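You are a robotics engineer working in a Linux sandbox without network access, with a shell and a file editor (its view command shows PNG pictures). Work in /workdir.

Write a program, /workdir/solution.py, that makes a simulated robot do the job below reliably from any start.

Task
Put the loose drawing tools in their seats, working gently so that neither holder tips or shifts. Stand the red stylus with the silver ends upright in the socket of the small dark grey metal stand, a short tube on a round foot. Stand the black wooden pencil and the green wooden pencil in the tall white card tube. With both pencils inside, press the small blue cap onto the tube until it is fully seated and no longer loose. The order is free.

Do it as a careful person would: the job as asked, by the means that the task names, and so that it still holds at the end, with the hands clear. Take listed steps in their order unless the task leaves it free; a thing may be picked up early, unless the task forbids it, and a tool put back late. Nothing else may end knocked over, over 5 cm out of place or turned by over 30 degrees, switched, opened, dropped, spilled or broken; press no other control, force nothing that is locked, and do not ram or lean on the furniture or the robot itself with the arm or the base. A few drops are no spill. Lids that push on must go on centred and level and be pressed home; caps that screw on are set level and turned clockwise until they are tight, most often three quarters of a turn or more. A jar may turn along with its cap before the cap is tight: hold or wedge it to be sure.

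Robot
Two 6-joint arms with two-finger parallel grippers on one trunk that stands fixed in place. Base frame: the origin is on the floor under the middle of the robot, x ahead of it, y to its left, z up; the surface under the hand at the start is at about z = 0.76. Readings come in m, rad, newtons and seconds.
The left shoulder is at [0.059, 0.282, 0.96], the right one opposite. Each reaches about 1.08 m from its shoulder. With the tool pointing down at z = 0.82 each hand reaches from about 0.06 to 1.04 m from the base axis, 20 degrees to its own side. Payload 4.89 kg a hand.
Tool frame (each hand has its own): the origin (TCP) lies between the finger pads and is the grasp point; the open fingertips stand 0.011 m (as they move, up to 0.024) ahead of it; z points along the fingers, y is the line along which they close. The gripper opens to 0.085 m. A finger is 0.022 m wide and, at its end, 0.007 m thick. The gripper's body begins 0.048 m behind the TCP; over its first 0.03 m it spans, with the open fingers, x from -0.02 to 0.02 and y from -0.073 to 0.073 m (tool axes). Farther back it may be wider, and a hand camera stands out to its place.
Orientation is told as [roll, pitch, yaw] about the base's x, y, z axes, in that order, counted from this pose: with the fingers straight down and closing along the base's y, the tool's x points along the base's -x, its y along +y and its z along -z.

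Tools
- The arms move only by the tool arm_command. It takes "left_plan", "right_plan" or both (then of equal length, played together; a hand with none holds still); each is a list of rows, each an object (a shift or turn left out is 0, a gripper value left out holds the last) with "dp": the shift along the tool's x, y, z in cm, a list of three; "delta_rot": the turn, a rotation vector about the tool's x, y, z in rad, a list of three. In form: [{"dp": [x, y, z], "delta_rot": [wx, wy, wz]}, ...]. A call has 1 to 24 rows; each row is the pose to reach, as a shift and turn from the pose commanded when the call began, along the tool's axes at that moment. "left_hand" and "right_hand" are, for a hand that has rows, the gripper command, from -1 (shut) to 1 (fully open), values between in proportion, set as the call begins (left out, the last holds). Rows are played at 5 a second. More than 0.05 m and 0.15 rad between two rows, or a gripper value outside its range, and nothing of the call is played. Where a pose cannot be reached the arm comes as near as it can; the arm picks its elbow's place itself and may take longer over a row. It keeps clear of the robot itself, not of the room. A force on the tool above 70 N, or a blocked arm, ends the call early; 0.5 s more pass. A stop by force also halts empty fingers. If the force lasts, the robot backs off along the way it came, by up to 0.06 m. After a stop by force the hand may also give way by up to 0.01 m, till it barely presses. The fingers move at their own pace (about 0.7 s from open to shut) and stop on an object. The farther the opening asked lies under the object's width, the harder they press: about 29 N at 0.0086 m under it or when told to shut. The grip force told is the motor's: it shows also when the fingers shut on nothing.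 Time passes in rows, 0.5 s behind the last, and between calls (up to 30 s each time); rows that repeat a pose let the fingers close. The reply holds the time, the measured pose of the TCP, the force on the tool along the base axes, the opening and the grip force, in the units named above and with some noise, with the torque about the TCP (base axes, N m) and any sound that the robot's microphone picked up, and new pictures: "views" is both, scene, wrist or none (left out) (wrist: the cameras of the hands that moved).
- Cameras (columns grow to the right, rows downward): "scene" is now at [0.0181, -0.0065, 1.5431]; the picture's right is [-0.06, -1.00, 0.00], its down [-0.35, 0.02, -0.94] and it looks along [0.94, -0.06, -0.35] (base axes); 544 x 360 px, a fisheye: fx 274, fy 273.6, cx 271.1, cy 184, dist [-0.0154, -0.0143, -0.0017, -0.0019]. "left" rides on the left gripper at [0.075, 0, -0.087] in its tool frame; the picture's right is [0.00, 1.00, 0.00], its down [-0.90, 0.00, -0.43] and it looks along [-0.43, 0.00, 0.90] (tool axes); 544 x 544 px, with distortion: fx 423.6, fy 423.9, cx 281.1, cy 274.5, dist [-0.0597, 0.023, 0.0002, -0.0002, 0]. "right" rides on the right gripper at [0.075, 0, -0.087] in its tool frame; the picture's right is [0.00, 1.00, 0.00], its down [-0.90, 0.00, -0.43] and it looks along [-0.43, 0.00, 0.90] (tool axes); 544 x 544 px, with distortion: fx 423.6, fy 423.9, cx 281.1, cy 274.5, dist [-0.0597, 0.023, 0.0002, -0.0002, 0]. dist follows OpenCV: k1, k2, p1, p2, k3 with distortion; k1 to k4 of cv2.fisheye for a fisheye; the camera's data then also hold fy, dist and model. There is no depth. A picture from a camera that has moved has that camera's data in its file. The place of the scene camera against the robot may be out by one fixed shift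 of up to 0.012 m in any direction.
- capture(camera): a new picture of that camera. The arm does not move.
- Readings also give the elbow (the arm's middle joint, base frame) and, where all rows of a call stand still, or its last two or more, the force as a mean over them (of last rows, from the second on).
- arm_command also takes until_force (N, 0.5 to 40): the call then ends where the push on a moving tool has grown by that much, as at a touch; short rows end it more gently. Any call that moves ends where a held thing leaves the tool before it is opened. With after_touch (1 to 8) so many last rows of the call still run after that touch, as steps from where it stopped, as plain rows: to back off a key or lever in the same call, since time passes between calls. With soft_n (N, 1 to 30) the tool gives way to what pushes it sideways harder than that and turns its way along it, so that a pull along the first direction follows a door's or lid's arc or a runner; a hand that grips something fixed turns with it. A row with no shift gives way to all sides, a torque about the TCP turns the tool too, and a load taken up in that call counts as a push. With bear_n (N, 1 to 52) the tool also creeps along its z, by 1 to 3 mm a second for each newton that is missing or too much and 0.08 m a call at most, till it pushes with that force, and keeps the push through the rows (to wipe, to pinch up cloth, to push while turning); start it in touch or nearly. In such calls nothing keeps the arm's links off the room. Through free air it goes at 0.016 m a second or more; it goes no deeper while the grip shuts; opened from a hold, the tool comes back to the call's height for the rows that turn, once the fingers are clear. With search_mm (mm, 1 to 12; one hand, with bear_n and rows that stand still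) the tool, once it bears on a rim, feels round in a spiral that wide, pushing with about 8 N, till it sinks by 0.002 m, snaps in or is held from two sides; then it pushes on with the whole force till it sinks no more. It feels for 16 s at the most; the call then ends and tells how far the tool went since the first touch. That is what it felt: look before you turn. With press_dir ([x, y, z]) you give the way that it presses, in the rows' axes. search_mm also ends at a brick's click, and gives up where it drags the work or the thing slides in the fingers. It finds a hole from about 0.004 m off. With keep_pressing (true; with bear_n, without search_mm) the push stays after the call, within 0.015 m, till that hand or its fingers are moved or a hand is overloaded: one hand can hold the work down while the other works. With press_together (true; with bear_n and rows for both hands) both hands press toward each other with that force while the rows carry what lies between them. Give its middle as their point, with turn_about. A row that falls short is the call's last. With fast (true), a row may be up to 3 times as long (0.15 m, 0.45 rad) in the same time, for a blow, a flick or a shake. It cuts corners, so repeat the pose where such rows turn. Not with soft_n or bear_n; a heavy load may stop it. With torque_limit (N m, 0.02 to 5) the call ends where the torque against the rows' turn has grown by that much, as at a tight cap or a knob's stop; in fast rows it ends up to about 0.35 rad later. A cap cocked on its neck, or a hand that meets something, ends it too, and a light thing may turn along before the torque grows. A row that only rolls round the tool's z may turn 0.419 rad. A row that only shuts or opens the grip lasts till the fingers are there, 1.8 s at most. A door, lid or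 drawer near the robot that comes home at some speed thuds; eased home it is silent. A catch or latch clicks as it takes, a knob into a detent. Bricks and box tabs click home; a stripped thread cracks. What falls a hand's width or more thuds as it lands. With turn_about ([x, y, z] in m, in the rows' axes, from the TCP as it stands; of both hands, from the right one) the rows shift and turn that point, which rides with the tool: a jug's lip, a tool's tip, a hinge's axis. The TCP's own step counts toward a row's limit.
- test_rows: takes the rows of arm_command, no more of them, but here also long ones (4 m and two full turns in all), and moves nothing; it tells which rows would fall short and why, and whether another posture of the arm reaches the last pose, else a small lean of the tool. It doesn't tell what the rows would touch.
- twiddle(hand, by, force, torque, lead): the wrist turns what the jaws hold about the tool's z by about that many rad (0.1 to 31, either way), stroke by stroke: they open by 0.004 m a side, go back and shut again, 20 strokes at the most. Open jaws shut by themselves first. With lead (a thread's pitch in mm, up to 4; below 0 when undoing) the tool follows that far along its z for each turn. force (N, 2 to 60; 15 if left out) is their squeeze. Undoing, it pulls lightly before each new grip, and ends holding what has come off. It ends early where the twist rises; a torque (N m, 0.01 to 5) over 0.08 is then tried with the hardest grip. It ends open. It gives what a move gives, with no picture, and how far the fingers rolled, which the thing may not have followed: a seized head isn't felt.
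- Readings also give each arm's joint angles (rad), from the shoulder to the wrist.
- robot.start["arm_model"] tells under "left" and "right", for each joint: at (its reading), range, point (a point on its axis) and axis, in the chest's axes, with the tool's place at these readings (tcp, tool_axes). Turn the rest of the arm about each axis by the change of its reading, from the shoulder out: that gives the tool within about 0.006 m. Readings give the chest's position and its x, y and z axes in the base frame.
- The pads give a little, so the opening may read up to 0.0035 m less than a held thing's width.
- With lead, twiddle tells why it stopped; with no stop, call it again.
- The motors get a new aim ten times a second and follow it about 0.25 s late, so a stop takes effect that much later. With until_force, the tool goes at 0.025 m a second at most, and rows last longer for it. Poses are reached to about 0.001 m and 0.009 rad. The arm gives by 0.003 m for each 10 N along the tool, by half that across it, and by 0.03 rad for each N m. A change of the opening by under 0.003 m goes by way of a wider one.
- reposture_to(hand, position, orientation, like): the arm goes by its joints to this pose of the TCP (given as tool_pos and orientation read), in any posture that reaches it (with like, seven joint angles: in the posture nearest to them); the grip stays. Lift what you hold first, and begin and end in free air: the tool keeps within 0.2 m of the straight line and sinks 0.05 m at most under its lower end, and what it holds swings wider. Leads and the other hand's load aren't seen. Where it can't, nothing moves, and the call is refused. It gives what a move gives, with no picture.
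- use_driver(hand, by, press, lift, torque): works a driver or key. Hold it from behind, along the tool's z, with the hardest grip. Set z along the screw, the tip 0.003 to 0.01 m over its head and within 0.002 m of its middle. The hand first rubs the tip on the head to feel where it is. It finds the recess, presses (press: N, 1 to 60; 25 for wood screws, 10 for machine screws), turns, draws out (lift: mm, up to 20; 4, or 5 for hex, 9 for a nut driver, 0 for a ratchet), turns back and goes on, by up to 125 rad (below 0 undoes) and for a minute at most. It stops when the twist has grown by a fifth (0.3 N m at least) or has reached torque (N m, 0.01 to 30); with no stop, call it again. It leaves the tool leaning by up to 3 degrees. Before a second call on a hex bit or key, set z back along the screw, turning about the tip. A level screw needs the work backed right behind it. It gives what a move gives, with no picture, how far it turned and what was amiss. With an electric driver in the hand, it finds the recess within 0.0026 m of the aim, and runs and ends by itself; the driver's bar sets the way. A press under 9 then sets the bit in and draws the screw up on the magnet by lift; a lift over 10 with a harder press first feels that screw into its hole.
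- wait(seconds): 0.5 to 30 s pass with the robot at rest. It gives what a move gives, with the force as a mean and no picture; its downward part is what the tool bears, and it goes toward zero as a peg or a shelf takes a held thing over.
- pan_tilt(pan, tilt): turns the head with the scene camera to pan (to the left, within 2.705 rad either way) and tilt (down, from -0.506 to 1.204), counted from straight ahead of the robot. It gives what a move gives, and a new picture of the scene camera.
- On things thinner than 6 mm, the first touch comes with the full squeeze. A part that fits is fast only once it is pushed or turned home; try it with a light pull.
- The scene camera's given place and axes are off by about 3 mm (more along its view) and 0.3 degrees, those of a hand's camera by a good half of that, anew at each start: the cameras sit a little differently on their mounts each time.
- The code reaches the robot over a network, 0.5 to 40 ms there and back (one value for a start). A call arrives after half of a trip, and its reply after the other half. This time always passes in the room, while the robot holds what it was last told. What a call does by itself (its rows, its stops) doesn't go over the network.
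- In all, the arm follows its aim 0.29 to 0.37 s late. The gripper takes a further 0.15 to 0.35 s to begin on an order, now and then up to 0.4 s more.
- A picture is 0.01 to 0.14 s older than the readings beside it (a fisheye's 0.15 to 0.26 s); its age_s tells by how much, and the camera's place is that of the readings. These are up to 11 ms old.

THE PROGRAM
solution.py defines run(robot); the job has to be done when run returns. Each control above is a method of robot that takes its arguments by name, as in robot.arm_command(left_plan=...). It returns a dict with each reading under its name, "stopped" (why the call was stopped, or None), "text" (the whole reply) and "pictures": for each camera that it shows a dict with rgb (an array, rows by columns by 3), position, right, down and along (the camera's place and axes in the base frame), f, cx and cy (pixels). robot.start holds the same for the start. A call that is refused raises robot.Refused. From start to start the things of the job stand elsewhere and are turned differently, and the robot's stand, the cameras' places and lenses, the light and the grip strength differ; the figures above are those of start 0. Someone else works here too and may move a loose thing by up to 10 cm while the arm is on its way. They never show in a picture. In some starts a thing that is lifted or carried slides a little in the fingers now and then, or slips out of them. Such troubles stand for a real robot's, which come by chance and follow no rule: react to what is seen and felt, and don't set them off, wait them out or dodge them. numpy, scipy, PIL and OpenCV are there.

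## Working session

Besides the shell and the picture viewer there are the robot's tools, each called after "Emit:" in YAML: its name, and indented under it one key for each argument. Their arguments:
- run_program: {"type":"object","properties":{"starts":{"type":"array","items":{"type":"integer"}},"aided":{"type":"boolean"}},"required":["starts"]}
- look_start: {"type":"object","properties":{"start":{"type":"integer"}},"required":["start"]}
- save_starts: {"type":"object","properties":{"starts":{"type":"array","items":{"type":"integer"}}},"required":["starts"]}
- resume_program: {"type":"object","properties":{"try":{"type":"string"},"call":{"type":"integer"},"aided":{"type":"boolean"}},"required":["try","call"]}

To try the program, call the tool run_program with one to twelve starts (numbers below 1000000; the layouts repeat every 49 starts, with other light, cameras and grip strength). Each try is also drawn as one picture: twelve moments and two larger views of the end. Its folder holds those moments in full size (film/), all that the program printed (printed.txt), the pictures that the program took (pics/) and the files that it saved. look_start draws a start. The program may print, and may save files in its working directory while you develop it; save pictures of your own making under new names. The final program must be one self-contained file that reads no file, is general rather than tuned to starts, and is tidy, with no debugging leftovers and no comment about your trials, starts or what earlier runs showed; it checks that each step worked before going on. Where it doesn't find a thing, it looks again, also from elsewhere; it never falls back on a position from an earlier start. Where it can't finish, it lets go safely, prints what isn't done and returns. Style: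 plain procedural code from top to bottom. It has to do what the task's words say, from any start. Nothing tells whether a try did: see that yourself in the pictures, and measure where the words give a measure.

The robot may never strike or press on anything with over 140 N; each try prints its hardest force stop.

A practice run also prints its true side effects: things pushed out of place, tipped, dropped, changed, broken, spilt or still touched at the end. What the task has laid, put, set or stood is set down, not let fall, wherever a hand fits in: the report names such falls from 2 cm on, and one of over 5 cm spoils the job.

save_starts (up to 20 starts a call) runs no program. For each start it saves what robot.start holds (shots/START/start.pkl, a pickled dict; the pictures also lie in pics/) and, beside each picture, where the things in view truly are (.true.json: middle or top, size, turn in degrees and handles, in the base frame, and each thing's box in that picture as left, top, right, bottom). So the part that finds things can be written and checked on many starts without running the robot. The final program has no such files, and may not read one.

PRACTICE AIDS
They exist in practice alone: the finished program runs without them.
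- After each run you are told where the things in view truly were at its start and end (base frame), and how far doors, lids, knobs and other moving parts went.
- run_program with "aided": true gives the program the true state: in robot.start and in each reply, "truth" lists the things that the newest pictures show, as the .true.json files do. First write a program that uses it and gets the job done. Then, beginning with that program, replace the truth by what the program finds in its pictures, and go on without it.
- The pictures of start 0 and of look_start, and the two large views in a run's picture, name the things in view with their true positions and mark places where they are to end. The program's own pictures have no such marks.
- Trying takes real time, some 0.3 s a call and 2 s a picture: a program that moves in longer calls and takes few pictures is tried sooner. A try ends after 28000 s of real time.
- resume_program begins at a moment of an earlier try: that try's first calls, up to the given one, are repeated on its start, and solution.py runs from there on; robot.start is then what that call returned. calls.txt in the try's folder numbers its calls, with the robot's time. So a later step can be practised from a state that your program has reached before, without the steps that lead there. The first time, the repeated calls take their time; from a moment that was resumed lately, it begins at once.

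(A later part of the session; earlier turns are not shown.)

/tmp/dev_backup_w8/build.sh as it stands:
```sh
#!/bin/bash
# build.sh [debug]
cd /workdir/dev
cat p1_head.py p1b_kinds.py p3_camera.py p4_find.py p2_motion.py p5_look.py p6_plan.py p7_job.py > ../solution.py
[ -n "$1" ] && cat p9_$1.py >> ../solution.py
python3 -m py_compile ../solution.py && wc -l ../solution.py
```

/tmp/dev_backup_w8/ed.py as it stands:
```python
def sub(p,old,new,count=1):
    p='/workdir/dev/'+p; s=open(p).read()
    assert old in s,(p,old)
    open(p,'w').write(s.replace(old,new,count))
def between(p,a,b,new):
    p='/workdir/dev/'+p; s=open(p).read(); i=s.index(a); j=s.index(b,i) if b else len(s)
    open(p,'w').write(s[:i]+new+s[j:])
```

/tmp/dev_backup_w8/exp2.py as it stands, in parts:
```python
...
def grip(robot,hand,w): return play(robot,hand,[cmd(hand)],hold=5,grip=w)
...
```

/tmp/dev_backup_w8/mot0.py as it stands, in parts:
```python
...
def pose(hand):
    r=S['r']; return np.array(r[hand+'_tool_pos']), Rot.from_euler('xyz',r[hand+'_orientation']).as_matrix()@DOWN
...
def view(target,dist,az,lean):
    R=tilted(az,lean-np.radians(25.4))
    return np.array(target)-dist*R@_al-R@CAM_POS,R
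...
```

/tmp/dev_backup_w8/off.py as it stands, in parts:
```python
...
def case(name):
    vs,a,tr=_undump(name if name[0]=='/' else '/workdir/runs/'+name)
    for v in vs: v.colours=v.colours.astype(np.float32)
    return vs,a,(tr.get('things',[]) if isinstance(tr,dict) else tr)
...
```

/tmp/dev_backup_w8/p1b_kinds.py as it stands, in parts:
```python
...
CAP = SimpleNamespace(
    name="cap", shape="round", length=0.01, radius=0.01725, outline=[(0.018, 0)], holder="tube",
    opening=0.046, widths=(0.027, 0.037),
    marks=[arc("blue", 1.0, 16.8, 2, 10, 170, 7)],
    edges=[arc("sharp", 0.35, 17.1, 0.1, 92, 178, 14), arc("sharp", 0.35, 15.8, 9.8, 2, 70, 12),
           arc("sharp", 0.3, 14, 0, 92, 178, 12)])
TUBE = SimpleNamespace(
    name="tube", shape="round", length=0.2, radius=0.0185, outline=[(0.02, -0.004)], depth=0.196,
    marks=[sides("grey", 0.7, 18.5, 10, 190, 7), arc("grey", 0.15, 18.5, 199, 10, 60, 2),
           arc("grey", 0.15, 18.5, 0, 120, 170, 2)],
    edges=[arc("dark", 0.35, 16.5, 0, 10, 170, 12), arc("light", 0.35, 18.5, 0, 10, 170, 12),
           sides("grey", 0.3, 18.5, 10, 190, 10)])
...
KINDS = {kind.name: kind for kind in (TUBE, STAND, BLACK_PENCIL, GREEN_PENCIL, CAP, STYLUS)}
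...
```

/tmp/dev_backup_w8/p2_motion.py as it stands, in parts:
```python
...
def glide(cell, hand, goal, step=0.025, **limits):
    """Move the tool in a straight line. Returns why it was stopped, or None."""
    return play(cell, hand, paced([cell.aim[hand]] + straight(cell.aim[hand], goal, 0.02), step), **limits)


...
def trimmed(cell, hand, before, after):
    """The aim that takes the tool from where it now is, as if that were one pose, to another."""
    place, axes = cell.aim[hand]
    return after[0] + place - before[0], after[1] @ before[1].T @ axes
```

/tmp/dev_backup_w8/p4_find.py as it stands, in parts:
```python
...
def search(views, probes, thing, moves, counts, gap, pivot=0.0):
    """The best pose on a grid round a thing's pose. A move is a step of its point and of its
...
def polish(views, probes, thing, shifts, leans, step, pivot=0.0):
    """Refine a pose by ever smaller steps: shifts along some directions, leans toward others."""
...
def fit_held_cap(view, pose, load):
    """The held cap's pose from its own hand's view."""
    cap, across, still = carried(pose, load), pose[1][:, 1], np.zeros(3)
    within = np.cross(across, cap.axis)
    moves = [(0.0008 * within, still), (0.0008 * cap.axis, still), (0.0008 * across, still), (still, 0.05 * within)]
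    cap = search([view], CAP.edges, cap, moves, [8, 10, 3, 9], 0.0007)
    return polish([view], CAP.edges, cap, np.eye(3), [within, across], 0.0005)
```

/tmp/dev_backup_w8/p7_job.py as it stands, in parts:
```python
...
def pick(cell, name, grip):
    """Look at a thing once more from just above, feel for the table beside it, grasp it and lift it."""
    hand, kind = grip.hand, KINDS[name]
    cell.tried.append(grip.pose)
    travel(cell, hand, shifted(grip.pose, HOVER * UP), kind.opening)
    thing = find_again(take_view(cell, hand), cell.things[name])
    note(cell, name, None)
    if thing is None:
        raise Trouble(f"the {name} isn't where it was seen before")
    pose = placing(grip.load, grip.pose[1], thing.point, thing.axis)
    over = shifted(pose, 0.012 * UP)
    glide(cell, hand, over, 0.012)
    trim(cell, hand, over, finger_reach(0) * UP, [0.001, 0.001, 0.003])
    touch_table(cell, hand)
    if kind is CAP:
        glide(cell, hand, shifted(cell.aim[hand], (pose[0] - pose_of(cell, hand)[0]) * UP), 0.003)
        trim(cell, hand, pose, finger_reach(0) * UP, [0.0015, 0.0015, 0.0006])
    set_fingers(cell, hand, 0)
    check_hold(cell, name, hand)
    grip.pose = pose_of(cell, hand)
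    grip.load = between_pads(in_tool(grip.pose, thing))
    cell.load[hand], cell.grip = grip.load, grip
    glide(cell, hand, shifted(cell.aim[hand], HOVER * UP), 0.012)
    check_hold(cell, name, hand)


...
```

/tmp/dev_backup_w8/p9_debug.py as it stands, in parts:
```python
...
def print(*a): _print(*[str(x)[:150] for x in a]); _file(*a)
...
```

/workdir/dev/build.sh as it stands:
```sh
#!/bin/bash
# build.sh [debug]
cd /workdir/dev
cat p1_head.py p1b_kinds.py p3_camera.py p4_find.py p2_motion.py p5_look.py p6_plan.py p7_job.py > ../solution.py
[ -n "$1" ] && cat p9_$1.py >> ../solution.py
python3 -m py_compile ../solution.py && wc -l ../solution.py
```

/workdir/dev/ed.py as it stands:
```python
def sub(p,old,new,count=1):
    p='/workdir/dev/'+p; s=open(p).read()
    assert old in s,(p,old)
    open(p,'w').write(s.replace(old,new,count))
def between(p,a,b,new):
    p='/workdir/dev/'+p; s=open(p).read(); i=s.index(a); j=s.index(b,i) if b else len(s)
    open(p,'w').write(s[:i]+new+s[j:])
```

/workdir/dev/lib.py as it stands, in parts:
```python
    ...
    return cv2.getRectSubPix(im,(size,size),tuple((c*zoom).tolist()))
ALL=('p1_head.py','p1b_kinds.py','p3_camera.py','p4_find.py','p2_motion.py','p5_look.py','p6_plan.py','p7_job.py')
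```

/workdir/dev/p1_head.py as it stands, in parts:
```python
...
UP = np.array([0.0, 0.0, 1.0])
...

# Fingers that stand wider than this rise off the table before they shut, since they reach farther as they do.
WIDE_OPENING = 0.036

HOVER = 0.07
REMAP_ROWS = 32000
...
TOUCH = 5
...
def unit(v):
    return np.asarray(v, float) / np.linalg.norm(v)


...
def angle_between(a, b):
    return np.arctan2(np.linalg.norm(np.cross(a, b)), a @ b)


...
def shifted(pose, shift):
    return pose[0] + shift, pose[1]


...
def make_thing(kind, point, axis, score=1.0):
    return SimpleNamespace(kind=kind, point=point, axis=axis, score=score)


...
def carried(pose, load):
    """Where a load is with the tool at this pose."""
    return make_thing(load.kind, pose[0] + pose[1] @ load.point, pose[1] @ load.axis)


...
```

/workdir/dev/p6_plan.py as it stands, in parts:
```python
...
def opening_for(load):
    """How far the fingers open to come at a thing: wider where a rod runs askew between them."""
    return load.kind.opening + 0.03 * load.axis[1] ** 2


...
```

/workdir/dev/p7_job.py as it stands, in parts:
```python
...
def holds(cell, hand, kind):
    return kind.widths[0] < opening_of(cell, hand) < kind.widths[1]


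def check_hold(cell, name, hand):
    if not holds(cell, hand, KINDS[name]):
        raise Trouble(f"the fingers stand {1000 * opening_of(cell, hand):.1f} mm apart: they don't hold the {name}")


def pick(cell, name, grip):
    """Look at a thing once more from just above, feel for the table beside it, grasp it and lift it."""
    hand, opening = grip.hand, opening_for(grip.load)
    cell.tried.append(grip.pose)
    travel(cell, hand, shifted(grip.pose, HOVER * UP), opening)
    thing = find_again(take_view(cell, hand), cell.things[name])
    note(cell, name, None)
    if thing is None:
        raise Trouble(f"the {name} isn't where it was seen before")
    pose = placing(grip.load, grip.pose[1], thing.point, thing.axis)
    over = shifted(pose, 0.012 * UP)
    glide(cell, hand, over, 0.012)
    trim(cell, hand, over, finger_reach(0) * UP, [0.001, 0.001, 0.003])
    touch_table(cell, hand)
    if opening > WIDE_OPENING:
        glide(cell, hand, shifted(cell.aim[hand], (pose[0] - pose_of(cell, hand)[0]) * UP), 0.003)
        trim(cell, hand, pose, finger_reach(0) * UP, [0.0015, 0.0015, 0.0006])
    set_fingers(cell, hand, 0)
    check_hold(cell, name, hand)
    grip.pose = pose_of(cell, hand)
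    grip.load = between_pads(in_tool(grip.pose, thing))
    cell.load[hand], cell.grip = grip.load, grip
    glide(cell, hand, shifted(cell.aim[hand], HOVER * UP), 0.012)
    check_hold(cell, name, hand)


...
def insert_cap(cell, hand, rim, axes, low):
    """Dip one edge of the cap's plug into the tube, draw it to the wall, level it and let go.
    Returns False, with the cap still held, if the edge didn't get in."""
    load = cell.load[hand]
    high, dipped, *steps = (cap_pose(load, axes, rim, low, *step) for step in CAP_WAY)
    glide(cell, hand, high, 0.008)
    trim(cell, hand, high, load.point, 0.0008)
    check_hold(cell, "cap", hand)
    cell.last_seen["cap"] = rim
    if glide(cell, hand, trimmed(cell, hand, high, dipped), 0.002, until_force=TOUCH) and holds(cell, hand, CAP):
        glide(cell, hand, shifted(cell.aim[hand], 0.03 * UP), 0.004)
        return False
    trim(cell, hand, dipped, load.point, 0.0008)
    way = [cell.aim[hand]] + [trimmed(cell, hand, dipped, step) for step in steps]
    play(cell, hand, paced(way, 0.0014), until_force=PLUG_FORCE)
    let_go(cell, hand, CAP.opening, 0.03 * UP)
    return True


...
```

```bash
cd /workdir/runs && cat > /tmp/tilt.py <<'EOF'
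import re,glob,sys,numpy as np
num=r'[-+]?\d*\.?\d+(?:e[-+]?\d+)?'
def v(s): return np.array([float(x) for x in re.findall(num,s)])
for pre in sys.argv[1:]:
  for d in sorted(glob.glob('/workdir/runs/'+pre+'_*')):
    L=open(d+'/log.txt').read().split('\n')
    I=[i for i,l in enumerate(L) if 'held cap' in l]
    if not I: continue
    i=I[-1]; l=L[i]; a=v(l.split('held cap')[1]); pt,ax,sc,lp,la,wp,wa=a[:3],a[3:6],a[6],a[7:10],a[10:13],a[13:16],a[16:19]
    tr=[x for x in L[i+1:i+3] if 'blue cap' in x]; tu=[x for x in L[i+1:i+3] if 'card tube' in x]
    if not tr or not tu: continue
    c=v(tr[0]); t0=v(tu[0])[:2]
    k=next(k for k in range(i,len(L)) if 'CHECK cap_is_on' in L[k]); t1=v([x for x in L[k+1:k+3] if 'card tube' in x][0])[:2]; c1=v([x for x in L[k+1:k+3] if 'blue cap' in x][0])
    low=t0-c[:2]; low/=np.linalg.norm(low); side=np.array([-low[1],low[0]])
    g=next(x for x in L[i:] if 'let go' in x); F=v(g.split(' F ')[1])[:3]
    e=(pt-0.005*ax-c[:3])*1000
    print('%-12s grasp %5.2f est tilt along %5.1f across %5.1f true %d sc %.2f | pos err along %4.1f z %4.1f | shift along %4.1f across %4.1f | cap z %.3f tilt %d Fz %.1f'%(d[14:],wa[0],np.degrees(ax[:2]@low),np.degrees(ax[:2]@side),c[4],sc,e[:2]@low,e[2],1000*(t1-t0)@low,1000*(t1-t0)@side,c1[2],c1[4],F[2]))
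EOF
python3 /tmp/tilt.py 043 048 051; sed -n '/PICK green/,/picked/p' 051_start92/log.txt | grep -E "truth|Trouble|picked|PICK" | cut -c1-120; grep -A12 "^[0-9]* right.*insert_cap" 051_start43/moves.txt | head -8 | cut -c1-150
```

```text
043_start49  grasp  0.00 est tilt along   1.7 across   1.0 true 0 sc 0.64 | pos err along -0.5 z -0.8 | shift along  3.1 across  0.5 | cap z 0.961 tilt 2 Fz 3.0
043_start50  grasp -0.34 est tilt along   1.9 across   0.3 true 0 sc 0.39 | pos err along -1.8 z  0.2 | shift along  2.2 across -2.1 | cap z 0.958 tilt 0 Fz 2.6
043_start51  grasp -0.34 est tilt along   0.6 across   0.3 true 0 sc 0.51 | pos err along  0.4 z -0.1 | shift along  0.2 across  1.0 | cap z 0.962 tilt 0 Fz 3.2
043_start52  grasp  0.00 est tilt along   1.9 across   0.0 true 0 sc 0.55 | pos err along -1.1 z -0.1 | shift along  0.0 across  0.0 | cap z 0.958 tilt 0 Fz 2.4
043_start53  grasp  0.00 est tilt along   4.8 across  -0.1 true 0 sc 0.64 | pos err along -1.3 z -1.4 | shift along  0.0 across  0.0 | cap z 0.961 tilt 3 Fz 0.1
043_start54  grasp -0.59 est tilt along   0.0 across  -0.4 true 1 sc 0.36 | pos err along -1.3 z -0.5 | shift along  0.0 across  0.0 | cap z 0.961 tilt 2 Fz 0.0
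043_start55  grasp  0.00 est tilt along  -0.7 across   2.0 true 0 sc 0.68 | pos err along -1.3 z  0.4 | shift along  1.3 across  0.4 | cap z 0.962 tilt 8 Fz 6.5
043_start56  grasp -0.34 est tilt along   0.7 across   0.4 true 0 sc 0.60 | pos err along -0.0 z  0.8 | shift along  4.9 across -1.0 | cap z 0.961 tilt 1 Fz 3.0
043_start57  grasp  0.00 est tilt along   0.8 across   1.2 true 0 sc 0.50 | pos err along -1.0 z -0.1 | shift along  0.6 across  1.3 | cap z 0.961 tilt 1 Fz 2.0
043_start58  grasp -0.34 est tilt along   0.7 across   0.6 true 1 sc 0.38 | pos err along -2.0 z  0.1 | shift along  0.0 across  0.0 | cap z 0.962 tilt 5 Fz 0.5
043_start63  grasp -0.00 est tilt along   3.0 across   1.6 true 0 sc 0.42 | pos err along  0.9 z -0.6 | shift along  0.0 across  0.0 | cap z 0.963 tilt 1 Fz 2.9
043_start64  grasp -0.34 est tilt along   2.5 across   0.1 true 1 sc 0.38 | pos err along -0.1 z  0.7 | shift along  0.3 across  1.0 | cap z 0.958 tilt 0 Fz 0.3
048_start59  grasp -0.00 est tilt along   2.0 across   0.3 true 0 sc 0.52 | pos err along -1.3 z -0.2 | shift along  1.0 across  0.3 | cap z 0.963 tilt 1 Fz 0.7
048_start60  grasp  0.00 est tilt along   5.0 across  -0.3 true 0 sc 0.55 | pos err along -0.4 z -1.1 | shift along  0.0 across  0.0 | cap z 0.958 tilt 0 Fz -0.8
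048_start61  grasp -0.00 est tilt along   2.2 across   2.0 true 0 sc 0.53 | pos err along -0.7 z -0.7 | shift along  0.0 across  0.0 | cap z 0.958 tilt 0 Fz 0.7
048_start62  grasp -0.00 est tilt along   1.1 across  -0.5 true 0 sc 0.60 | pos err along -1.8 z -0.3 | shift along  3.0 across  0.9 | cap z 0.958 tilt 0 Fz 0.3
048_start65  grasp -0.00 est tilt along   1.5 across  -1.4 true 0 sc 0.58 | pos err along -1.5 z -0.8 | shift along  2.1 across -0.7 | cap z 0.962 tilt 1 Fz 1.8
048_start66  grasp -0.00 est tilt along   0.8 across   0.6 true 0 sc 0.40 | pos err along -2.1 z -0.1 | shift along  0.0 across  0.0 | cap z 0.958 tilt 0 Fz 1.5
048_start67  grasp  0.00 est tilt along   1.4 across  -0.5 true 0 sc 0.57 | pos err along -0.5 z -0.3 | shift along  0.0 across  0.0 | cap z 0.961 tilt 1 Fz -0.1
048_start68  grasp -0.34 est tilt along   0.1 across   0.5 true 0 sc 0.44 | pos err along -1.2 z -0.6 | shift along  2.0 across  0.0 | cap z 0.961 tilt 0 Fz 1.5
048_start69  grasp -0.00 est tilt along   2.1 across   0.4 true 0 sc 0.55 | pos err along -1.3 z -0.4 | shift along  0.0 across  0.0 | cap z 0.958 tilt 0 Fz 2.4
048_start70  grasp -0.00 est tilt along   0.3 across   0.2 true 0 sc 0.52 | pos err along  0.4 z  1.2 | shift along  0.2 across -1.0 | cap z 0.963 tilt 11 Fz 5.8
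048_start71  grasp  0.00 est tilt along   1.0 across   0.4 true 0 sc 0.61 | pos err along -1.1 z -0.2 | shift along  0.0 across  0.0 | cap z 0.958 tilt 0 Fz 0.7
048_start72  grasp -0.01 est tilt along   3.3 across   1.1 true 1 sc 0.67 | pos err along -0.5 z -1.1 | shift along  1.0 across -0.0 | cap z 0.961 tilt 1 Fz 3.1
051_start43  grasp -0.34 est tilt along   2.6 across  -0.1 true 0 sc 0.40 | pos err along -1.9 z -0.7 | shift along  6.0 across -0.5 | cap z 0.958 tilt 0 Fz 2.0
051_start46  grasp -0.00 est tilt along   3.7 across   0.6 true 0 sc 0.37 | pos err along -0.1 z -0.5 | shift along  1.3 across  2.5 | cap z 0.964 tilt 15 Fz 7.8
051_start92  grasp -0.34 est tilt along   1.0 across   0.4 true 0 sc 0.44 | pos err along -1.4 z -0.8 | shift along  0.0 across  0.0 | cap z 0.964 tilt 3 Fz 5.3
[55 t=148] PICK green pencil left [1.0266 0.1834 0.7863] z [ 0.55  0.33 -0.77] cost 5.16
        truth drawing pencil [0.932, -0.253, 0.85] yaw 123.0 tilt 90 [0.764, 0.936]
        truth drawing pencil [1.031, 0.183, 0.764] yaw -106.0 tilt 0 [0.76, 0.768]
Trouble: the fingers stand 0.0 mm apart: they don't hold the green pencil.
        truth drawing pencil [0.932, -0.253, 0.85] yaw 123.0 tilt 90 [0.764, 0.936]
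        truth drawing pencil [1.032, 0.182, 0.764] yaw -117.0 tilt 18 [0.759, 0.769]
[68 t=184] PICK green pencil left [1.0274 0.1812 0.7863] z [ 0.52  0.38 -0.77] cost 4.38
        truth drawing pencil [0.932, -0.253, 0.85] yaw 123.0 tilt 90 [0.764, 0.936]
        truth drawing pencil [1.032, 0.182, 0.764] yaw -117.0 tilt 18 [0.759, 0.769]
[75 t=202]   picked w=0.0067 pt [-0.0786  0.     -0.0359] ax [-0.766  0.    -0.643] sc 1.00
[84 t=229] PICK green pencil right [ 0.7906 -0.0802  0.7849] z [ 0.  0. -1.] cost 1.55
        truth drawing pencil [0.932, -0.253, 0.85] yaw 123.0 tilt 90 [0.764, 0.936]
        truth drawing pencil [0.788, -0.002, 0.764] yaw 91.0 tilt 18 [0.759, 0.769]
[91 t=246]   picked w=0.0074 pt [ 0.1666 -0.      0.0201] ax [ 1. -0.  0.] sc 1.00
222 right 19 pos [ 0.927  -0.2477  0.9849] err [-1.7  1.9  1. ] rot 0.004 F [-0.1, -0.8, 2.0] w 0.0336  insert_cap
223 right 5 pos [ 0.9269 -0.2478  0.9835] err [-1.8  1.8 -0.4] rot 0.004 F [-0.3, -1.5, -0.7] w 0.0463  set_fingers
224 right 1 pos [ 0.9269 -0.2478  0.9835] err [-1.8  1.8 -0.4] rot 0.004 F [0.8, 0.7, 0.1] w 0.0463  set_fingers
225 right 6 pos [ 0.9265 -0.2481  1.0143] err [-2.2  1.5  0.4] rot 0.004 F [0.0, 0.0, -0.7] w 0.0463  glide
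226 right 24 pos [ 0.9176 -0.2943  1.0187] err [-2.3  0.9  0.5] rot 0.007 F [0.5, -0.3, -0.1] w 0.0851  travel
228 right 10 pos [ 0.9185 -0.2486  1.0314] err [-2.4  2.6  0.4] rot 0.005 F [0.5, 1.1, 0.2] w 0.0002  travel
229 right 5 pos [ 0.9184 -0.2486  1.0314] err [-2.5  2.6  0.4] rot 0.005 F [0.2, 0.5, -0.4] w 0.0002  set_fingers
230 right 1 pos [ 0.9184 -0.2486  1.0314] err [-2.5  2.6  0.4] rot 0.005 F [0.3, -0.6, -0.7] w 0.0002  set_fingers
```

```bash
cd /workdir/dev && cat e_tr.sh; echo ------; cat e_ins.sh; echo ------; cat e_way.sh; echo -----; cat exp.sh; ls ../runs/051_start43/*.gz ../runs/051_start46/*insert*; grep -n "held cap" ../runs/051_start43/log.txt | cut -c1-40
```

```text
#!/bin/bash
# e_tr.sh state  "python lines before"
./exp.sh <<X
$2
def _short(cell, hand):
    cell.robot.capture(camera=hand); tr = _S.truth.get("things", []) if isinstance(_S.truth, dict) else _S.truth
    return [(x["name"][:4], x["centre"], x.get("tilt")) for x in tr if x["name"] in ("blue cap", "card tube") and "centre" in x]
def run(robot):
    cell, (hand, rim, axes, low) = _begin(robot, "$1")
    load = cell.load[hand]
    high, dipped, *steps = (cap_pose(load, axes, rim, low, *step) for step in CAP_WAY)
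    glide(cell, hand, high, 0.008)
    trim(cell, hand, high, load.point, 0.0008)
    glide(cell, hand, trimmed(cell, hand, high, dipped), 0.002, until_force=TOUCH)
    trim(cell, hand, dipped, load.point, 0.0008)
    _print("low", np.round(low, 2))
    for w, step in zip(CAP_WAY[2:], [trimmed(cell, hand, dipped, step) for step in steps]):
        s = play(cell, hand, paced([cell.aim[hand], step], 0.0014), until_force=PLUG_FORCE)
        _print(w, "S" if s else "", cell.reply[hand + "_force"][2], "tips %.1f" % (1000 * (fingertip_height(pose_of(cell, hand), 0.0345) - 0.96)), _short(cell, hand))
    let_go(cell, hand, CAP.opening, 0.03 * UP); _print(_short(cell, hand))
X
------
#!/bin/bash
# e_ins.sh state along across z [press]
./exp.sh <<X
def run(robot):
    cell, (hand, rim, axes, low) = _begin(robot, "$1")
    ok = insert_cap(cell, hand, rim + 0.001 * ($2 * low + $3 * np.cross(UP, low) + $4 * UP), axes, low)
    _print([l.split("pos")[1][:90] for l in open("moves.txt") if "insert_cap" in l]); _see(cell, hand)
    if ok and ${5:-0} and cap_is_on(cell):
        for offset, most in PRESSES:
            if not cell.snapped:
                press_cap(cell, offset, most); cap_is_on(cell); _print("press", offset, most, cell.snapped); _see(cell, hand)
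X
------
#!/bin/bash
# e_way.sh state "ways" "offsets"
./exp.sh <<X
WAYS = {"old": CAP_WAY,
        "A": [(-0.004, 0.016, 25), (-0.004, 0.0035, 25), (-0.002, 0.0003, 25), (0.0008, -0.0012, 18), (0.0018, -0.0028, 8), (0.0015, -0.004, 0), (0, -0.004, 0)],
        "B": [(-0.005, 0.016, 30), (-0.005, 0.0045, 30), (-0.003, 0.0015, 30), (-0.001, -0.001, 22), (0.001, -0.0025, 14), (0.002, -0.0035, 6), (0.0015, -0.0045, 0), (0, -0.0045, 0)],
        "C": [(-0.004, 0.016, 25), (-0.004, 0.0035, 25), (-0.002, -0.001, 25), (0.0008, -0.0025, 18), (0.0018, -0.004, 8), (0.0015, -0.005, 0), (0, -0.005, 0)]}
def trial(cell, hand, rim, axes, low, WAY):
    load = cell.load[hand]
    high, dipped, *steps = (cap_pose(load, axes, rim, low, *step) for step in WAY)
    glide(cell, hand, high, 0.008)
    trim(cell, hand, high, load.point, 0.0008)
    if glide(cell, hand, trimmed(cell, hand, high, dipped), 0.002, until_force=TOUCH):
        return "rim"
    trim(cell, hand, dipped, load.point, 0.0008)
    way = [cell.aim[hand]] + [trimmed(cell, hand, dipped, step) for step in steps]
    s = play(cell, hand, paced(way, 0.0014), until_force=PLUG_FORCE)
    play(cell, hand, [cell.aim[hand]] * 3)
    f = cell.reply[hand + "_force"]
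    p = pose_of(cell, hand)
    b = points_along(carried(p, load), 2)[1]
    return "%s tips %.1f bottom %s F %s" % ("STOP" if s else "    ", 1000 * (fingertip_height(p, 0.0345) - 0.96), np.round(1000 * (b - cell.things["tube"].point), 1), f)
def run(robot):
    cell, (hand, rim, axes, low) = _begin(robot, "$1")
    home = cell.aim[hand]
    for off in $3:
        measure_cap(cell, hand); rim = cell.things["tube"].point
        _print("off", off, "load", np.round(1000 * cell.load[hand].point, 1), "rim", np.round(rim[:2], 4))
        for w in $2:
            r = trial(cell, hand, rim + 0.001 * (off[0] * low + off[1] * np.cross(UP, low) + off[2] * UP), axes, low, WAYS[w])
            _print("  ", w, r)
            glide(cell, hand, shifted(cell.aim[hand], 0.018 * UP), 0.003)
        glide(cell, hand, home, 0.012)
    _see(cell, hand)
X
-----
#!/bin/bash
# exp.sh < body   : library + debug + an experiment's run
cd /workdir/dev; ./build.sh debug >/dev/null
cat >> ../solution.py <<'X'
def _see(cell, hand, *names):
    cell.robot.capture(camera=hand); tr = _S.truth.get("things", []) if isinstance(_S.truth, dict) else _S.truth
    _print("   ", [(x["name"][:4], x["centre"], x.get("tilt"), x.get("foot_top_z")) for x in tr if x["name"] in (names or ("blue cap", "card tube")) and "centre" in x])
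def _begin(robot, name):
    cell, a = _resume(_Proxy(robot), "/workdir/runs/" + name)
    cell.aim = {hand: pose_of(cell, hand) for hand in SIDE}
    return cell, a
X
cat >> ../solution.py
python3 -c "import sys; sys.path.insert(0,'/workdir'); import solution"
../runs/051_start43/case_112_rod.gz
../runs/051_start43/case_216_cap.gz
../runs/051_start43/case_257_rod.gz
../runs/051_start43/case_44_rod.gz
../runs/051_start43/state_121_cap.gz
../runs/051_start43/state_216_insert.gz
../runs/051_start43/state_243_stylus.gz
../runs/051_start43/state_30_black.gz
../runs/051_start43/state_54_green.gz
../runs/051_start46/state_87_insert.gz
150:[216 t=533]   held cap pt [ 0.9516 -
```

```bash
cd /workdir/dev && cat > /tmp/e2.py <<'EOF'
from ed import *
sub('p7_job.py','''    if opening > WIDE_OPENING:
''','''    if kind is CAP:
''')
sub('p7_job.py','''    hand, opening = grip.hand, opening_for(grip.load)
''','''    hand, kind = grip.hand, KINDS[name]
''')
sub('p7_job.py','''HOVER * UP), opening)
    thing = find_again''','''HOVER * UP), opening_for(grip.load))
    thing = find_again''')
sub('p1_head.py','''
# Fingers that stand wider than this rise off the table before they shut, since they reach farther as they do.
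WIDE_OPENING = 0.036
''','')
EOF
PYTHONPATH=. python3 /tmp/e2.py; grep -n "check_hold(cell, name, hand)" p7_job.py | head -3; sed -n '/^def pick/,/^def touch_table/p' p7_job.py; ./e_tr.sh 051_start43/state_216_insert.gz ""
```

```text
9:def check_hold(cell, name, hand):
32:    check_hold(cell, name, hand)
37:    check_hold(cell, name, hand)
def pick(cell, name, grip):
    """Look at a thing once more from just above, feel for the table beside it, grasp it and lift it."""
    hand, kind = grip.hand, KINDS[name]
    cell.tried.append(grip.pose)
    travel(cell, hand, shifted(grip.pose, HOVER * UP), opening_for(grip.load))
    thing = find_again(take_view(cell, hand), cell.things[name])
    note(cell, name, None)
    if thing is None:
        raise Trouble(f"the {name} isn't where it was seen before")
    pose = placing(grip.load, grip.pose[1], thing.point, thing.axis)
    over = shifted(pose, 0.012 * UP)
    glide(cell, hand, over, 0.012)
    trim(cell, hand, over, finger_reach(0) * UP, [0.001, 0.001, 0.003])
    touch_table(cell, hand)
    if kind is CAP:
        glide(cell, hand, shifted(cell.aim[hand], (pose[0] - pose_of(cell, hand)[0]) * UP), 0.003)
        trim(cell, hand, pose, finger_reach(0) * UP, [0.0015, 0.0015, 0.0006])
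    set_fingers(cell, hand, 0)
    check_hold(cell, name, hand)
    grip.pose = pose_of(cell, hand)
    grip.load = between_pads(in_tool(grip.pose, thing))
    cell.load[hand], cell.grip = grip.load, grip
    glide(cell, hand, shifted(cell.aim[hand], HOVER * UP), 0.012)
    check_hold(cell, name, hand)


def touch_table(cell, hand):
```

Emit:
resume_program:
  try: "051_start43"
  call: 216
  aided: true

```text
start 43: the program ran to its end; ended at 552 s after 21 calls; force stops 0; side effects: none; picture: runs/052_start43/film.png
truly, at the start (base frame, m): stylus middle [0.662, -0.038, 0.765], turned 66.0 degrees; stylus stand top [0.933, -0.059, 0.768], turned 85.0 degrees; drawing pencil middle [0.697, 0.239, 0.764], turned -4.0 degrees; pencil tube top [0.928, -0.248, 0.764], turned -18.0 degrees; drawing pencil middle [1.031, 0.183, 0.764], turned -106.0 degrees; card tube middle [0.928, -0.248, 0.86], turned -18.0 degrees; blue cap middle [0.67, -0.2, 0.765], turned -90.0 degrees
truly, at the end (base frame, m): stylus middle [0.662, -0.038, 0.765], turned 66.0 degrees; stylus stand top [0.933, -0.059, 0.768], turned 85.0 degrees; drawing pencil middle [0.924, -0.254, 0.85], turned 163.0 degrees; pencil tube top [0.919, -0.252, 0.764], turned -20.0 degrees; drawing pencil middle [0.777, 0.02, 0.764], turned 153.0 degrees; card tube middle [0.919, -0.252, 0.86], turned -20.0 degrees; computer mouse middle [0.925, -0.36, 0.779], turned 6.0 degrees; fur hat middle [1.131, -0.312, 0.802]; stylus stand middle [0.933, -0.059, 0.785], turned 85.0 degrees; memory card middle [0.992, -0.466, 0.761], turned -20.0 degrees; blue cap middle [0.668, -0.204, 0.765], turned -91.0 degrees; right arrow key middle [1.203, -0.129, 0.771], slid to -0.0 (shut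 0.0, open 0.001); down arrow key middle [1.202, -0.11, 0.771], slid to -0.0 (shut 0.0, open 0.001); left arrow key middle [1.2, -0.091, 0.771], slid to -0.0 (shut 0.0, open 0.001); up arrow key middle [1.211, -0.109, 0.771], slid to -0.0 (shut 0.0, open 0.001); trackpad middle [1.135, -0.006, 0.768], slid to -0.0 (shut 0.0, open 0.001)
truly, parts that move: trackpad slides from 0 (shut) to 1 (open) mm: -0 at the start, -0 to -0 on the way, -0 at the end; right arrow key slides from 0 (shut) to 1 (open) mm: -0 at the start, -0 to -0 on the way, -0 at the end; down arrow key slides from 0 (shut) to 1 (open) mm: -0 at the start, -0 to -0 on the way, -0 at the end; left arrow key slides from 0 (shut) to 1 (open) mm: -0 at the start, -0 to -0 on the way, -0 at the end; up arrow key slides from 0 (shut) to 1 (open) mm: -0 at the start, -0 to -0 on the way, -0 at the end; left alt key slides from 0 (shut) to 1 (open) mm: -0 at the start, -0 to -0 on the way, -0 at the end; fn key slides from 0 (shut) to 1 (open) mm: -0 at the start, -0 to -0 on the way, -0 at the end; space bar slides from 0 (shut) to 1 (open) mm: -0 at the start, -0 to -0 on the way, -0 at the end
low [-1.  0. -0.]
(-0.0005, 0.0022, 25)  0.2 tips 3.9 [('card', [0.928, -0.248, 0.86], 0), ('blue', [0.668, -0.204, 0.765], 0)]
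(-0.0003, 0, 22)  0.7 tips 1.4 [('card', [0.928, -0.248, 0.86], 0), ('blue', [0.668, -0.204, 0.765], 0)]
(0.0005, -0.0018, 16)  0.1 tips 1.2 [('card', [0.928, -0.248, 0.86], 0), ('blue', [0.668, -0.204, 0.765], 0)]
(0.0012, -0.0022, 8)  0.5 tips 1.3 [('card', [0.928, -0.248, 0.86], 0), ('blue', [0.668, -0.204, 0.765], 0)]
(0.0008, -0.003, 3)  -0.7 tips 1.0 [('card', [0.928, -0.248, 0.86], 0), ('blue', [0.668, -0.204, 0.765], 0)]
(0, -0.0055, 0)  -0.6 tips -1.3 [('card', [0.928, -0.248, 0.86], 0), ('blue', [0.668, -0.204, 0.765], 0)]
[('card', [0.919, -0.252, 0.86], 0), ('blue', [0.668, -0.204, 0.765], 0)]
```

```bash
cd /workdir/dev && cat > /tmp/e3.py <<'EOF'
from ed import *
sub('p7_job.py','''    if glide(cell, hand, trimmed(cell, hand, high, dipped), 0.002, until_force=TOUCH) and holds(cell, hand, CAP):
        glide(cell, hand, shifted(cell.aim[hand], 0.03 * UP), 0.004)
        return False
''','''    if glide(cell, hand, trimmed(cell, hand, high, dipped), 0.002, until_force=TOUCH):
        glide(cell, hand, shifted(cell.aim[hand], 0.03 * UP), 0.004)
        check_hold(cell, "cap", hand)
        return False
''')
EOF
PYTHONPATH=. python3 /tmp/e3.py; cat > /tmp/rel.py <<'EOF'
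import re,glob,sys,numpy as np
num=r'[-+]?\d*\.?\d+(?:e[-+]?\d+)?'
def v(s): return np.array([float(x) for x in re.findall(num,s)])
R=[]
for pre in sys.argv[1:]:
  for d in sorted(glob.glob('/workdir/runs/'+pre+'_*')):
    L=open(d+'/log.txt').read().split('\n')
    I=[i for i,l in enumerate(L) if 'held cap' in l]
    if not I: continue
    i=I[-1]; a=v(L[i].split('held cap')[1]); pt,ax,sc,lp,la,wp,wa=a[:3],a[3:6],a[6],a[7:10],a[10:13],a[13:16],a[16:19]
    c=v([x for x in L[i+1:i+3] if 'blue cap' in x][0]); t0=v([x for x in L[i+1:i+3] if 'card tube' in x][0])[:2]
    m=v(next(x for x in L[i:] if ' mouth ' in x).split(' pt ')[1])[:2]
    k=next(k for k in range(i,len(L)) if 'CHECK cap_is_on' in L[k]); t1=v([x for x in L[k+1:k+3] if 'card tube' in x][0])[:2]
    low=t0-c[:2]; low/=np.linalg.norm(low)
    R.append([1000*((pt-0.01*ax)[:2]-c[:2])@low,1000*(m-t0)@low,np.degrees(ax[:2]@low),1000*(t1-t0)@low,1000*(lp-wp)[0],1000*(lp-wp)[2]])
R=np.array(R); R=np.column_stack([R,R[:,1]-R[:,0]])
print('plug err, mouth err, tilt err, shift, dload x, dload z, overshoot'); print(R.mean(0).round(2)); print(R.std(0).round(2)); print(np.corrcoef(R.T)[3].round(2))
print(R[np.argsort(-R[:,3])].round(1)[:10])
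EOF
python3 /tmp/rel.py 043 048 051; ./e_tr.sh 051_start46/state_87_insert.gz ""
```

```text
plug err, mouth err, tilt err, shift, dload x, dload z, overshoot
[-1.05 -0.57  1.71  1.08  0.1   0.18  0.49]
[0.76 0.71 1.36 1.57 1.05 0.85 0.51]
[-0.16  0.1  -0.07  1.    0.    0.06  0.37]
[[-2.1 -0.2  2.6  6.  -1.   1.1  1.9]
 [-0.1  0.2  0.7  4.9  3.4 -1.7  0.3]
 [-0.7 -0.1  1.7  3.1  0.1  0.9  0.6]
 [-1.9 -1.7  1.1  3.  -1.1  0.6  0.3]
 [-2.  -1.1  1.9  2.2 -0.3  0.7  0.9]
 [-1.6 -0.8  1.5  2.1  0.2  0.5  0.8]
 [-1.2 -1.1  0.1  2.  -1.9  1.1  0.1]
 [-1.3 -1.2 -0.7  1.3  0.6 -0.4  0.1]
 [-0.4  0.6  3.7  1.3 -0.9  1.2  1. ]
 [-0.8 -0.1  3.3  1.   0.   0.5  0.7]]
```

Emit:
resume_program:
  try: "051_start46"
  call: 87
  aided: true

```text
start 46: the program ran to its end; ended at 256 s after 19 calls; force stops 0; side effects: none; picture: runs/053_start46/film.png
truly, at the start (base frame, m): stylus middle [0.524, 0.06, 0.765], turned 167.0 degrees; stylus stand top [0.71, 0.084, 0.768], turned 109.0 degrees; drawing pencil middle [0.563, 0.277, 0.764], turned 106.0 degrees; pencil tube top [0.835, -0.217, 0.764], turned -146.0 degrees; drawing pencil middle [0.701, 0.493, 0.764], turned 76.0 degrees; card tube middle [0.835, -0.217, 0.86], turned -146.0 degrees; blue cap middle [0.57, -0.25, 0.765], turned -90.0 degrees; computer mouse middle [0.825, -0.41, 0.779], turned 6.0 degrees; stylus stand middle [0.71, 0.084, 0.785], turned 109.0 degrees
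truly, at the end (base frame, m): stylus middle [0.524, 0.06, 0.765], turned 167.0 degrees; stylus stand top [0.71, 0.084, 0.768], turned 109.0 degrees; drawing pencil middle [0.835, -0.212, 0.85], turned -79.0 degrees; pencil tube top [0.835, -0.217, 0.764], turned -146.0 degrees; drawing pencil middle [0.828, -0.214, 0.85], turned -70.0 degrees; card tube middle [0.835, -0.217, 0.86], turned -146.0 degrees; blue cap middle [0.835, -0.218, 0.965], turned -105.0 degrees; computer mouse middle [0.825, -0.41, 0.779], turned 6.0 degrees; fur hat middle [1.031, -0.362, 0.802]; trackpad middle [1.035, -0.056, 0.768], slid to -0.0 (shut 0.0, open 0.001); left arrow key middle [1.1, -0.141, 0.771], slid to -0.0 (shut 0.0, open 0.001); right ctrl key middle [1.103, -0.122, 0.771], slid to -0.0 (shut 0.0, open 0.001); menu key middle [1.101, -0.103, 0.771], slid to -0.0 (shut 0.0, open 0.001); right shift key middle [1.126, -0.165, 0.771], slid to -0.0 (shut 0.0, open 0.001); right alt key middle [1.1, -0.084, 0.771], slid to -0.0 (shut 0.0, open 0.001); slash key middle [1.124, -0.134, 0.771], slid to -0.0 (shut 0.0, open 0.001)
truly, parts that move: trackpad slides from 0 (shut) to 1 (open) mm: -0 at the start, -0 to -0 on the way, -0 at the end; right arrow key slides from 0 (shut) to 1 (open) mm: -0 at the start, -0 to -0 on the way, -0 at the end; down arrow key slides from 0 (shut) to 1 (open) mm: -0 at the start, -0 to -0 on the way, -0 at the end; left arrow key slides from 0 (shut) to 1 (open) mm: -0 at the start, -0 to -0 on the way, -0 at the end; up arrow key slides from 0 (shut) to 1 (open) mm: -0 at the start, -0 to -0 on the way, -0 at the end; right ctrl key slides from 0 (shut) to 1 (open) mm: -0 at the start, -0 to -0 on the way, -0 at the end; menu key slides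 from 0 (shut) to 1 (open) mm: -0 at the start, -0 to -0 on the way, -0 at the end; right shift key slides from 0 (shut) to 1 (open) mm: -0 at the start, -0 to -0 on the way, -0 at the end
low [-0.97  0.26 -0.  ]
(-0.0005, 0.0022, 25)  -0.5 tips 3.4 [('card', [0.835, -0.217, 0.86], 0), ('blue', [0.833, -0.216, 0.969], 21)]
(-0.0003, 0, 22)  -0.4 tips 1.4 [('card', [0.834, -0.217, 0.86], 0), ('blue', [0.833, -0.217, 0.966], 18)]
(0.0005, -0.0018, 16)  1.4 tips 1.2 [('card', [0.834, -0.217, 0.86], 1), ('blue', [0.832, -0.217, 0.965], 12)]
(0.0012, -0.0022, 8)  0.0 tips 3.2 [('card', [0.833, -0.217, 0.86], 1), ('blue', [0.832, -0.216, 0.965], 4)]
(0.0008, -0.003, 3)  4.4 tips 4.4 [('card', [0.834, -0.217, 0.86], 1), ('blue', [0.833, -0.217, 0.965], 1)]
(0, -0.0055, 0)  5.2 tips 3.8 [('card', [0.835, -0.217, 0.86], 0), ('blue', [0.835, -0.218, 0.965], 3)]
[('card', [0.835, -0.217, 0.86], 0), ('blue', [0.835, -0.218, 0.965], 0)]
```

```bash
cd /workdir/dev && cat > /tmp/q4.py <<'EOF'
exec(open('/workdir/dev/off.py').read())
fit0=[c.cell_contents for c in []] 
src=open('/workdir/dev/p4_find.py').read(); ns=dict(globals()); exec(src,ns)
R=[]
for f in sorted(sum([glob.glob('/workdir/runs/%s_*/case_*_cap.gz'%p) for p in ('033','043','048','051')],[])):
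    (view,_),(pose,load),tr=case(f)
    T={t['name']:t for t in tr if 'centre' in t}
    if 'blue cap' not in T or 'card tube' not in T: continue
    c=np.array(T['blue cap']['centre']); t0=np.array(T['card tube']['centre'])+0.1*UP
    low=unit((t0-c)*[1,1,0]); side=np.cross(UP,low)
    a=ns['fit_held_cap'](view,pose,load); nom=carried(pose,load)
    b=ns['polish']([view],CAP.edges,make_thing(CAP,a.point,nom.axis),np.eye(3),[],0.0005)
    m=ns['fit_mouth'](view,make_thing(TUBE,t0,UP))
    row=[T['blue cap']['tilt'],np.degrees(angle_between(a.axis,nom.axis))]
    for k in (a,b):
        e=1000*(k.point-0.01*k.axis-(c-0.005*UP)-(m.point-t0)); row+=[e@low,e@side,e[2],k.score]
    e=1000*(nom.point-0.01*nom.axis-(c-0.005*UP)-(m.point-t0)); row+=[e@low,e@side,e[2]]
    R.append(row)
R=np.array(R); print(len(R)); np.set_printoptions(precision=2)
print('true tilt, fit-nominal angle | free: along across z score | fixed axis: ... | nominal'); ok=R[:,0]<3
print(R[ok].mean(0)); print(R[ok].std(0)); print(R[ok].min(0)); print(R[ok].max(0)); print(R[~ok])
EOF
python3 /tmp/q4.py
```

```text
39
true tilt, fit-nominal angle | free: along across z score | fixed axis: ... | nominal
[ 0.13  2.02 -0.53 -0.1  -0.32  0.51 -0.   -0.12  0.26  0.5  -0.23  0.11 -0.17]
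[0.33 1.1  0.55 0.35 0.63 0.1  0.4  0.34 0.46 0.1  1.01 1.26 0.7 ]
[ 0.    0.41 -2.01 -0.74 -1.38  0.33 -0.88 -0.76 -0.48  0.32 -3.98 -1.73 -2.4 ]
[1.   5.12 0.67 0.54 1.22 0.68 0.8  0.47 1.41 0.67 2.33 2.53 0.71]
[]
```

```bash
cd /workdir/dev && cat > /tmp/e4.py <<'EOF'
from ed import *
between('p4_find.py','def fit_held_cap(',None,'''def fit_held_cap(view, pose, load):
    """The held cap's pose from its own hand's view. A lean too small to be told from the picture is
    taken to be none: the cap then sits as it was grasped."""
    grasped, across, still = carried(pose, load), pose[1][:, 1], np.zeros(3)
    within = np.cross(across, grasped.axis)
    moves = [(0.0008 * way, still) for way in (within, grasped.axis, across)] + [(still, 0.05 * within)]
    cap = search([view], CAP.edges, grasped, moves, [8, 10, 3, 9], 0.0007)
    cap = polish([view], CAP.edges, cap, np.eye(3), [within, across], 0.0005)
    if angle_between(cap.axis, grasped.axis) > np.radians(7):
        return cap
    return polish([view], CAP.edges, make_thing(CAP, cap.point, grasped.axis), np.eye(3), [], 0.0005)
''')
EOF
PYTHONPATH=. python3 /tmp/e4.py; ./build.sh debug
```

```text
1675 ../solution.py
```

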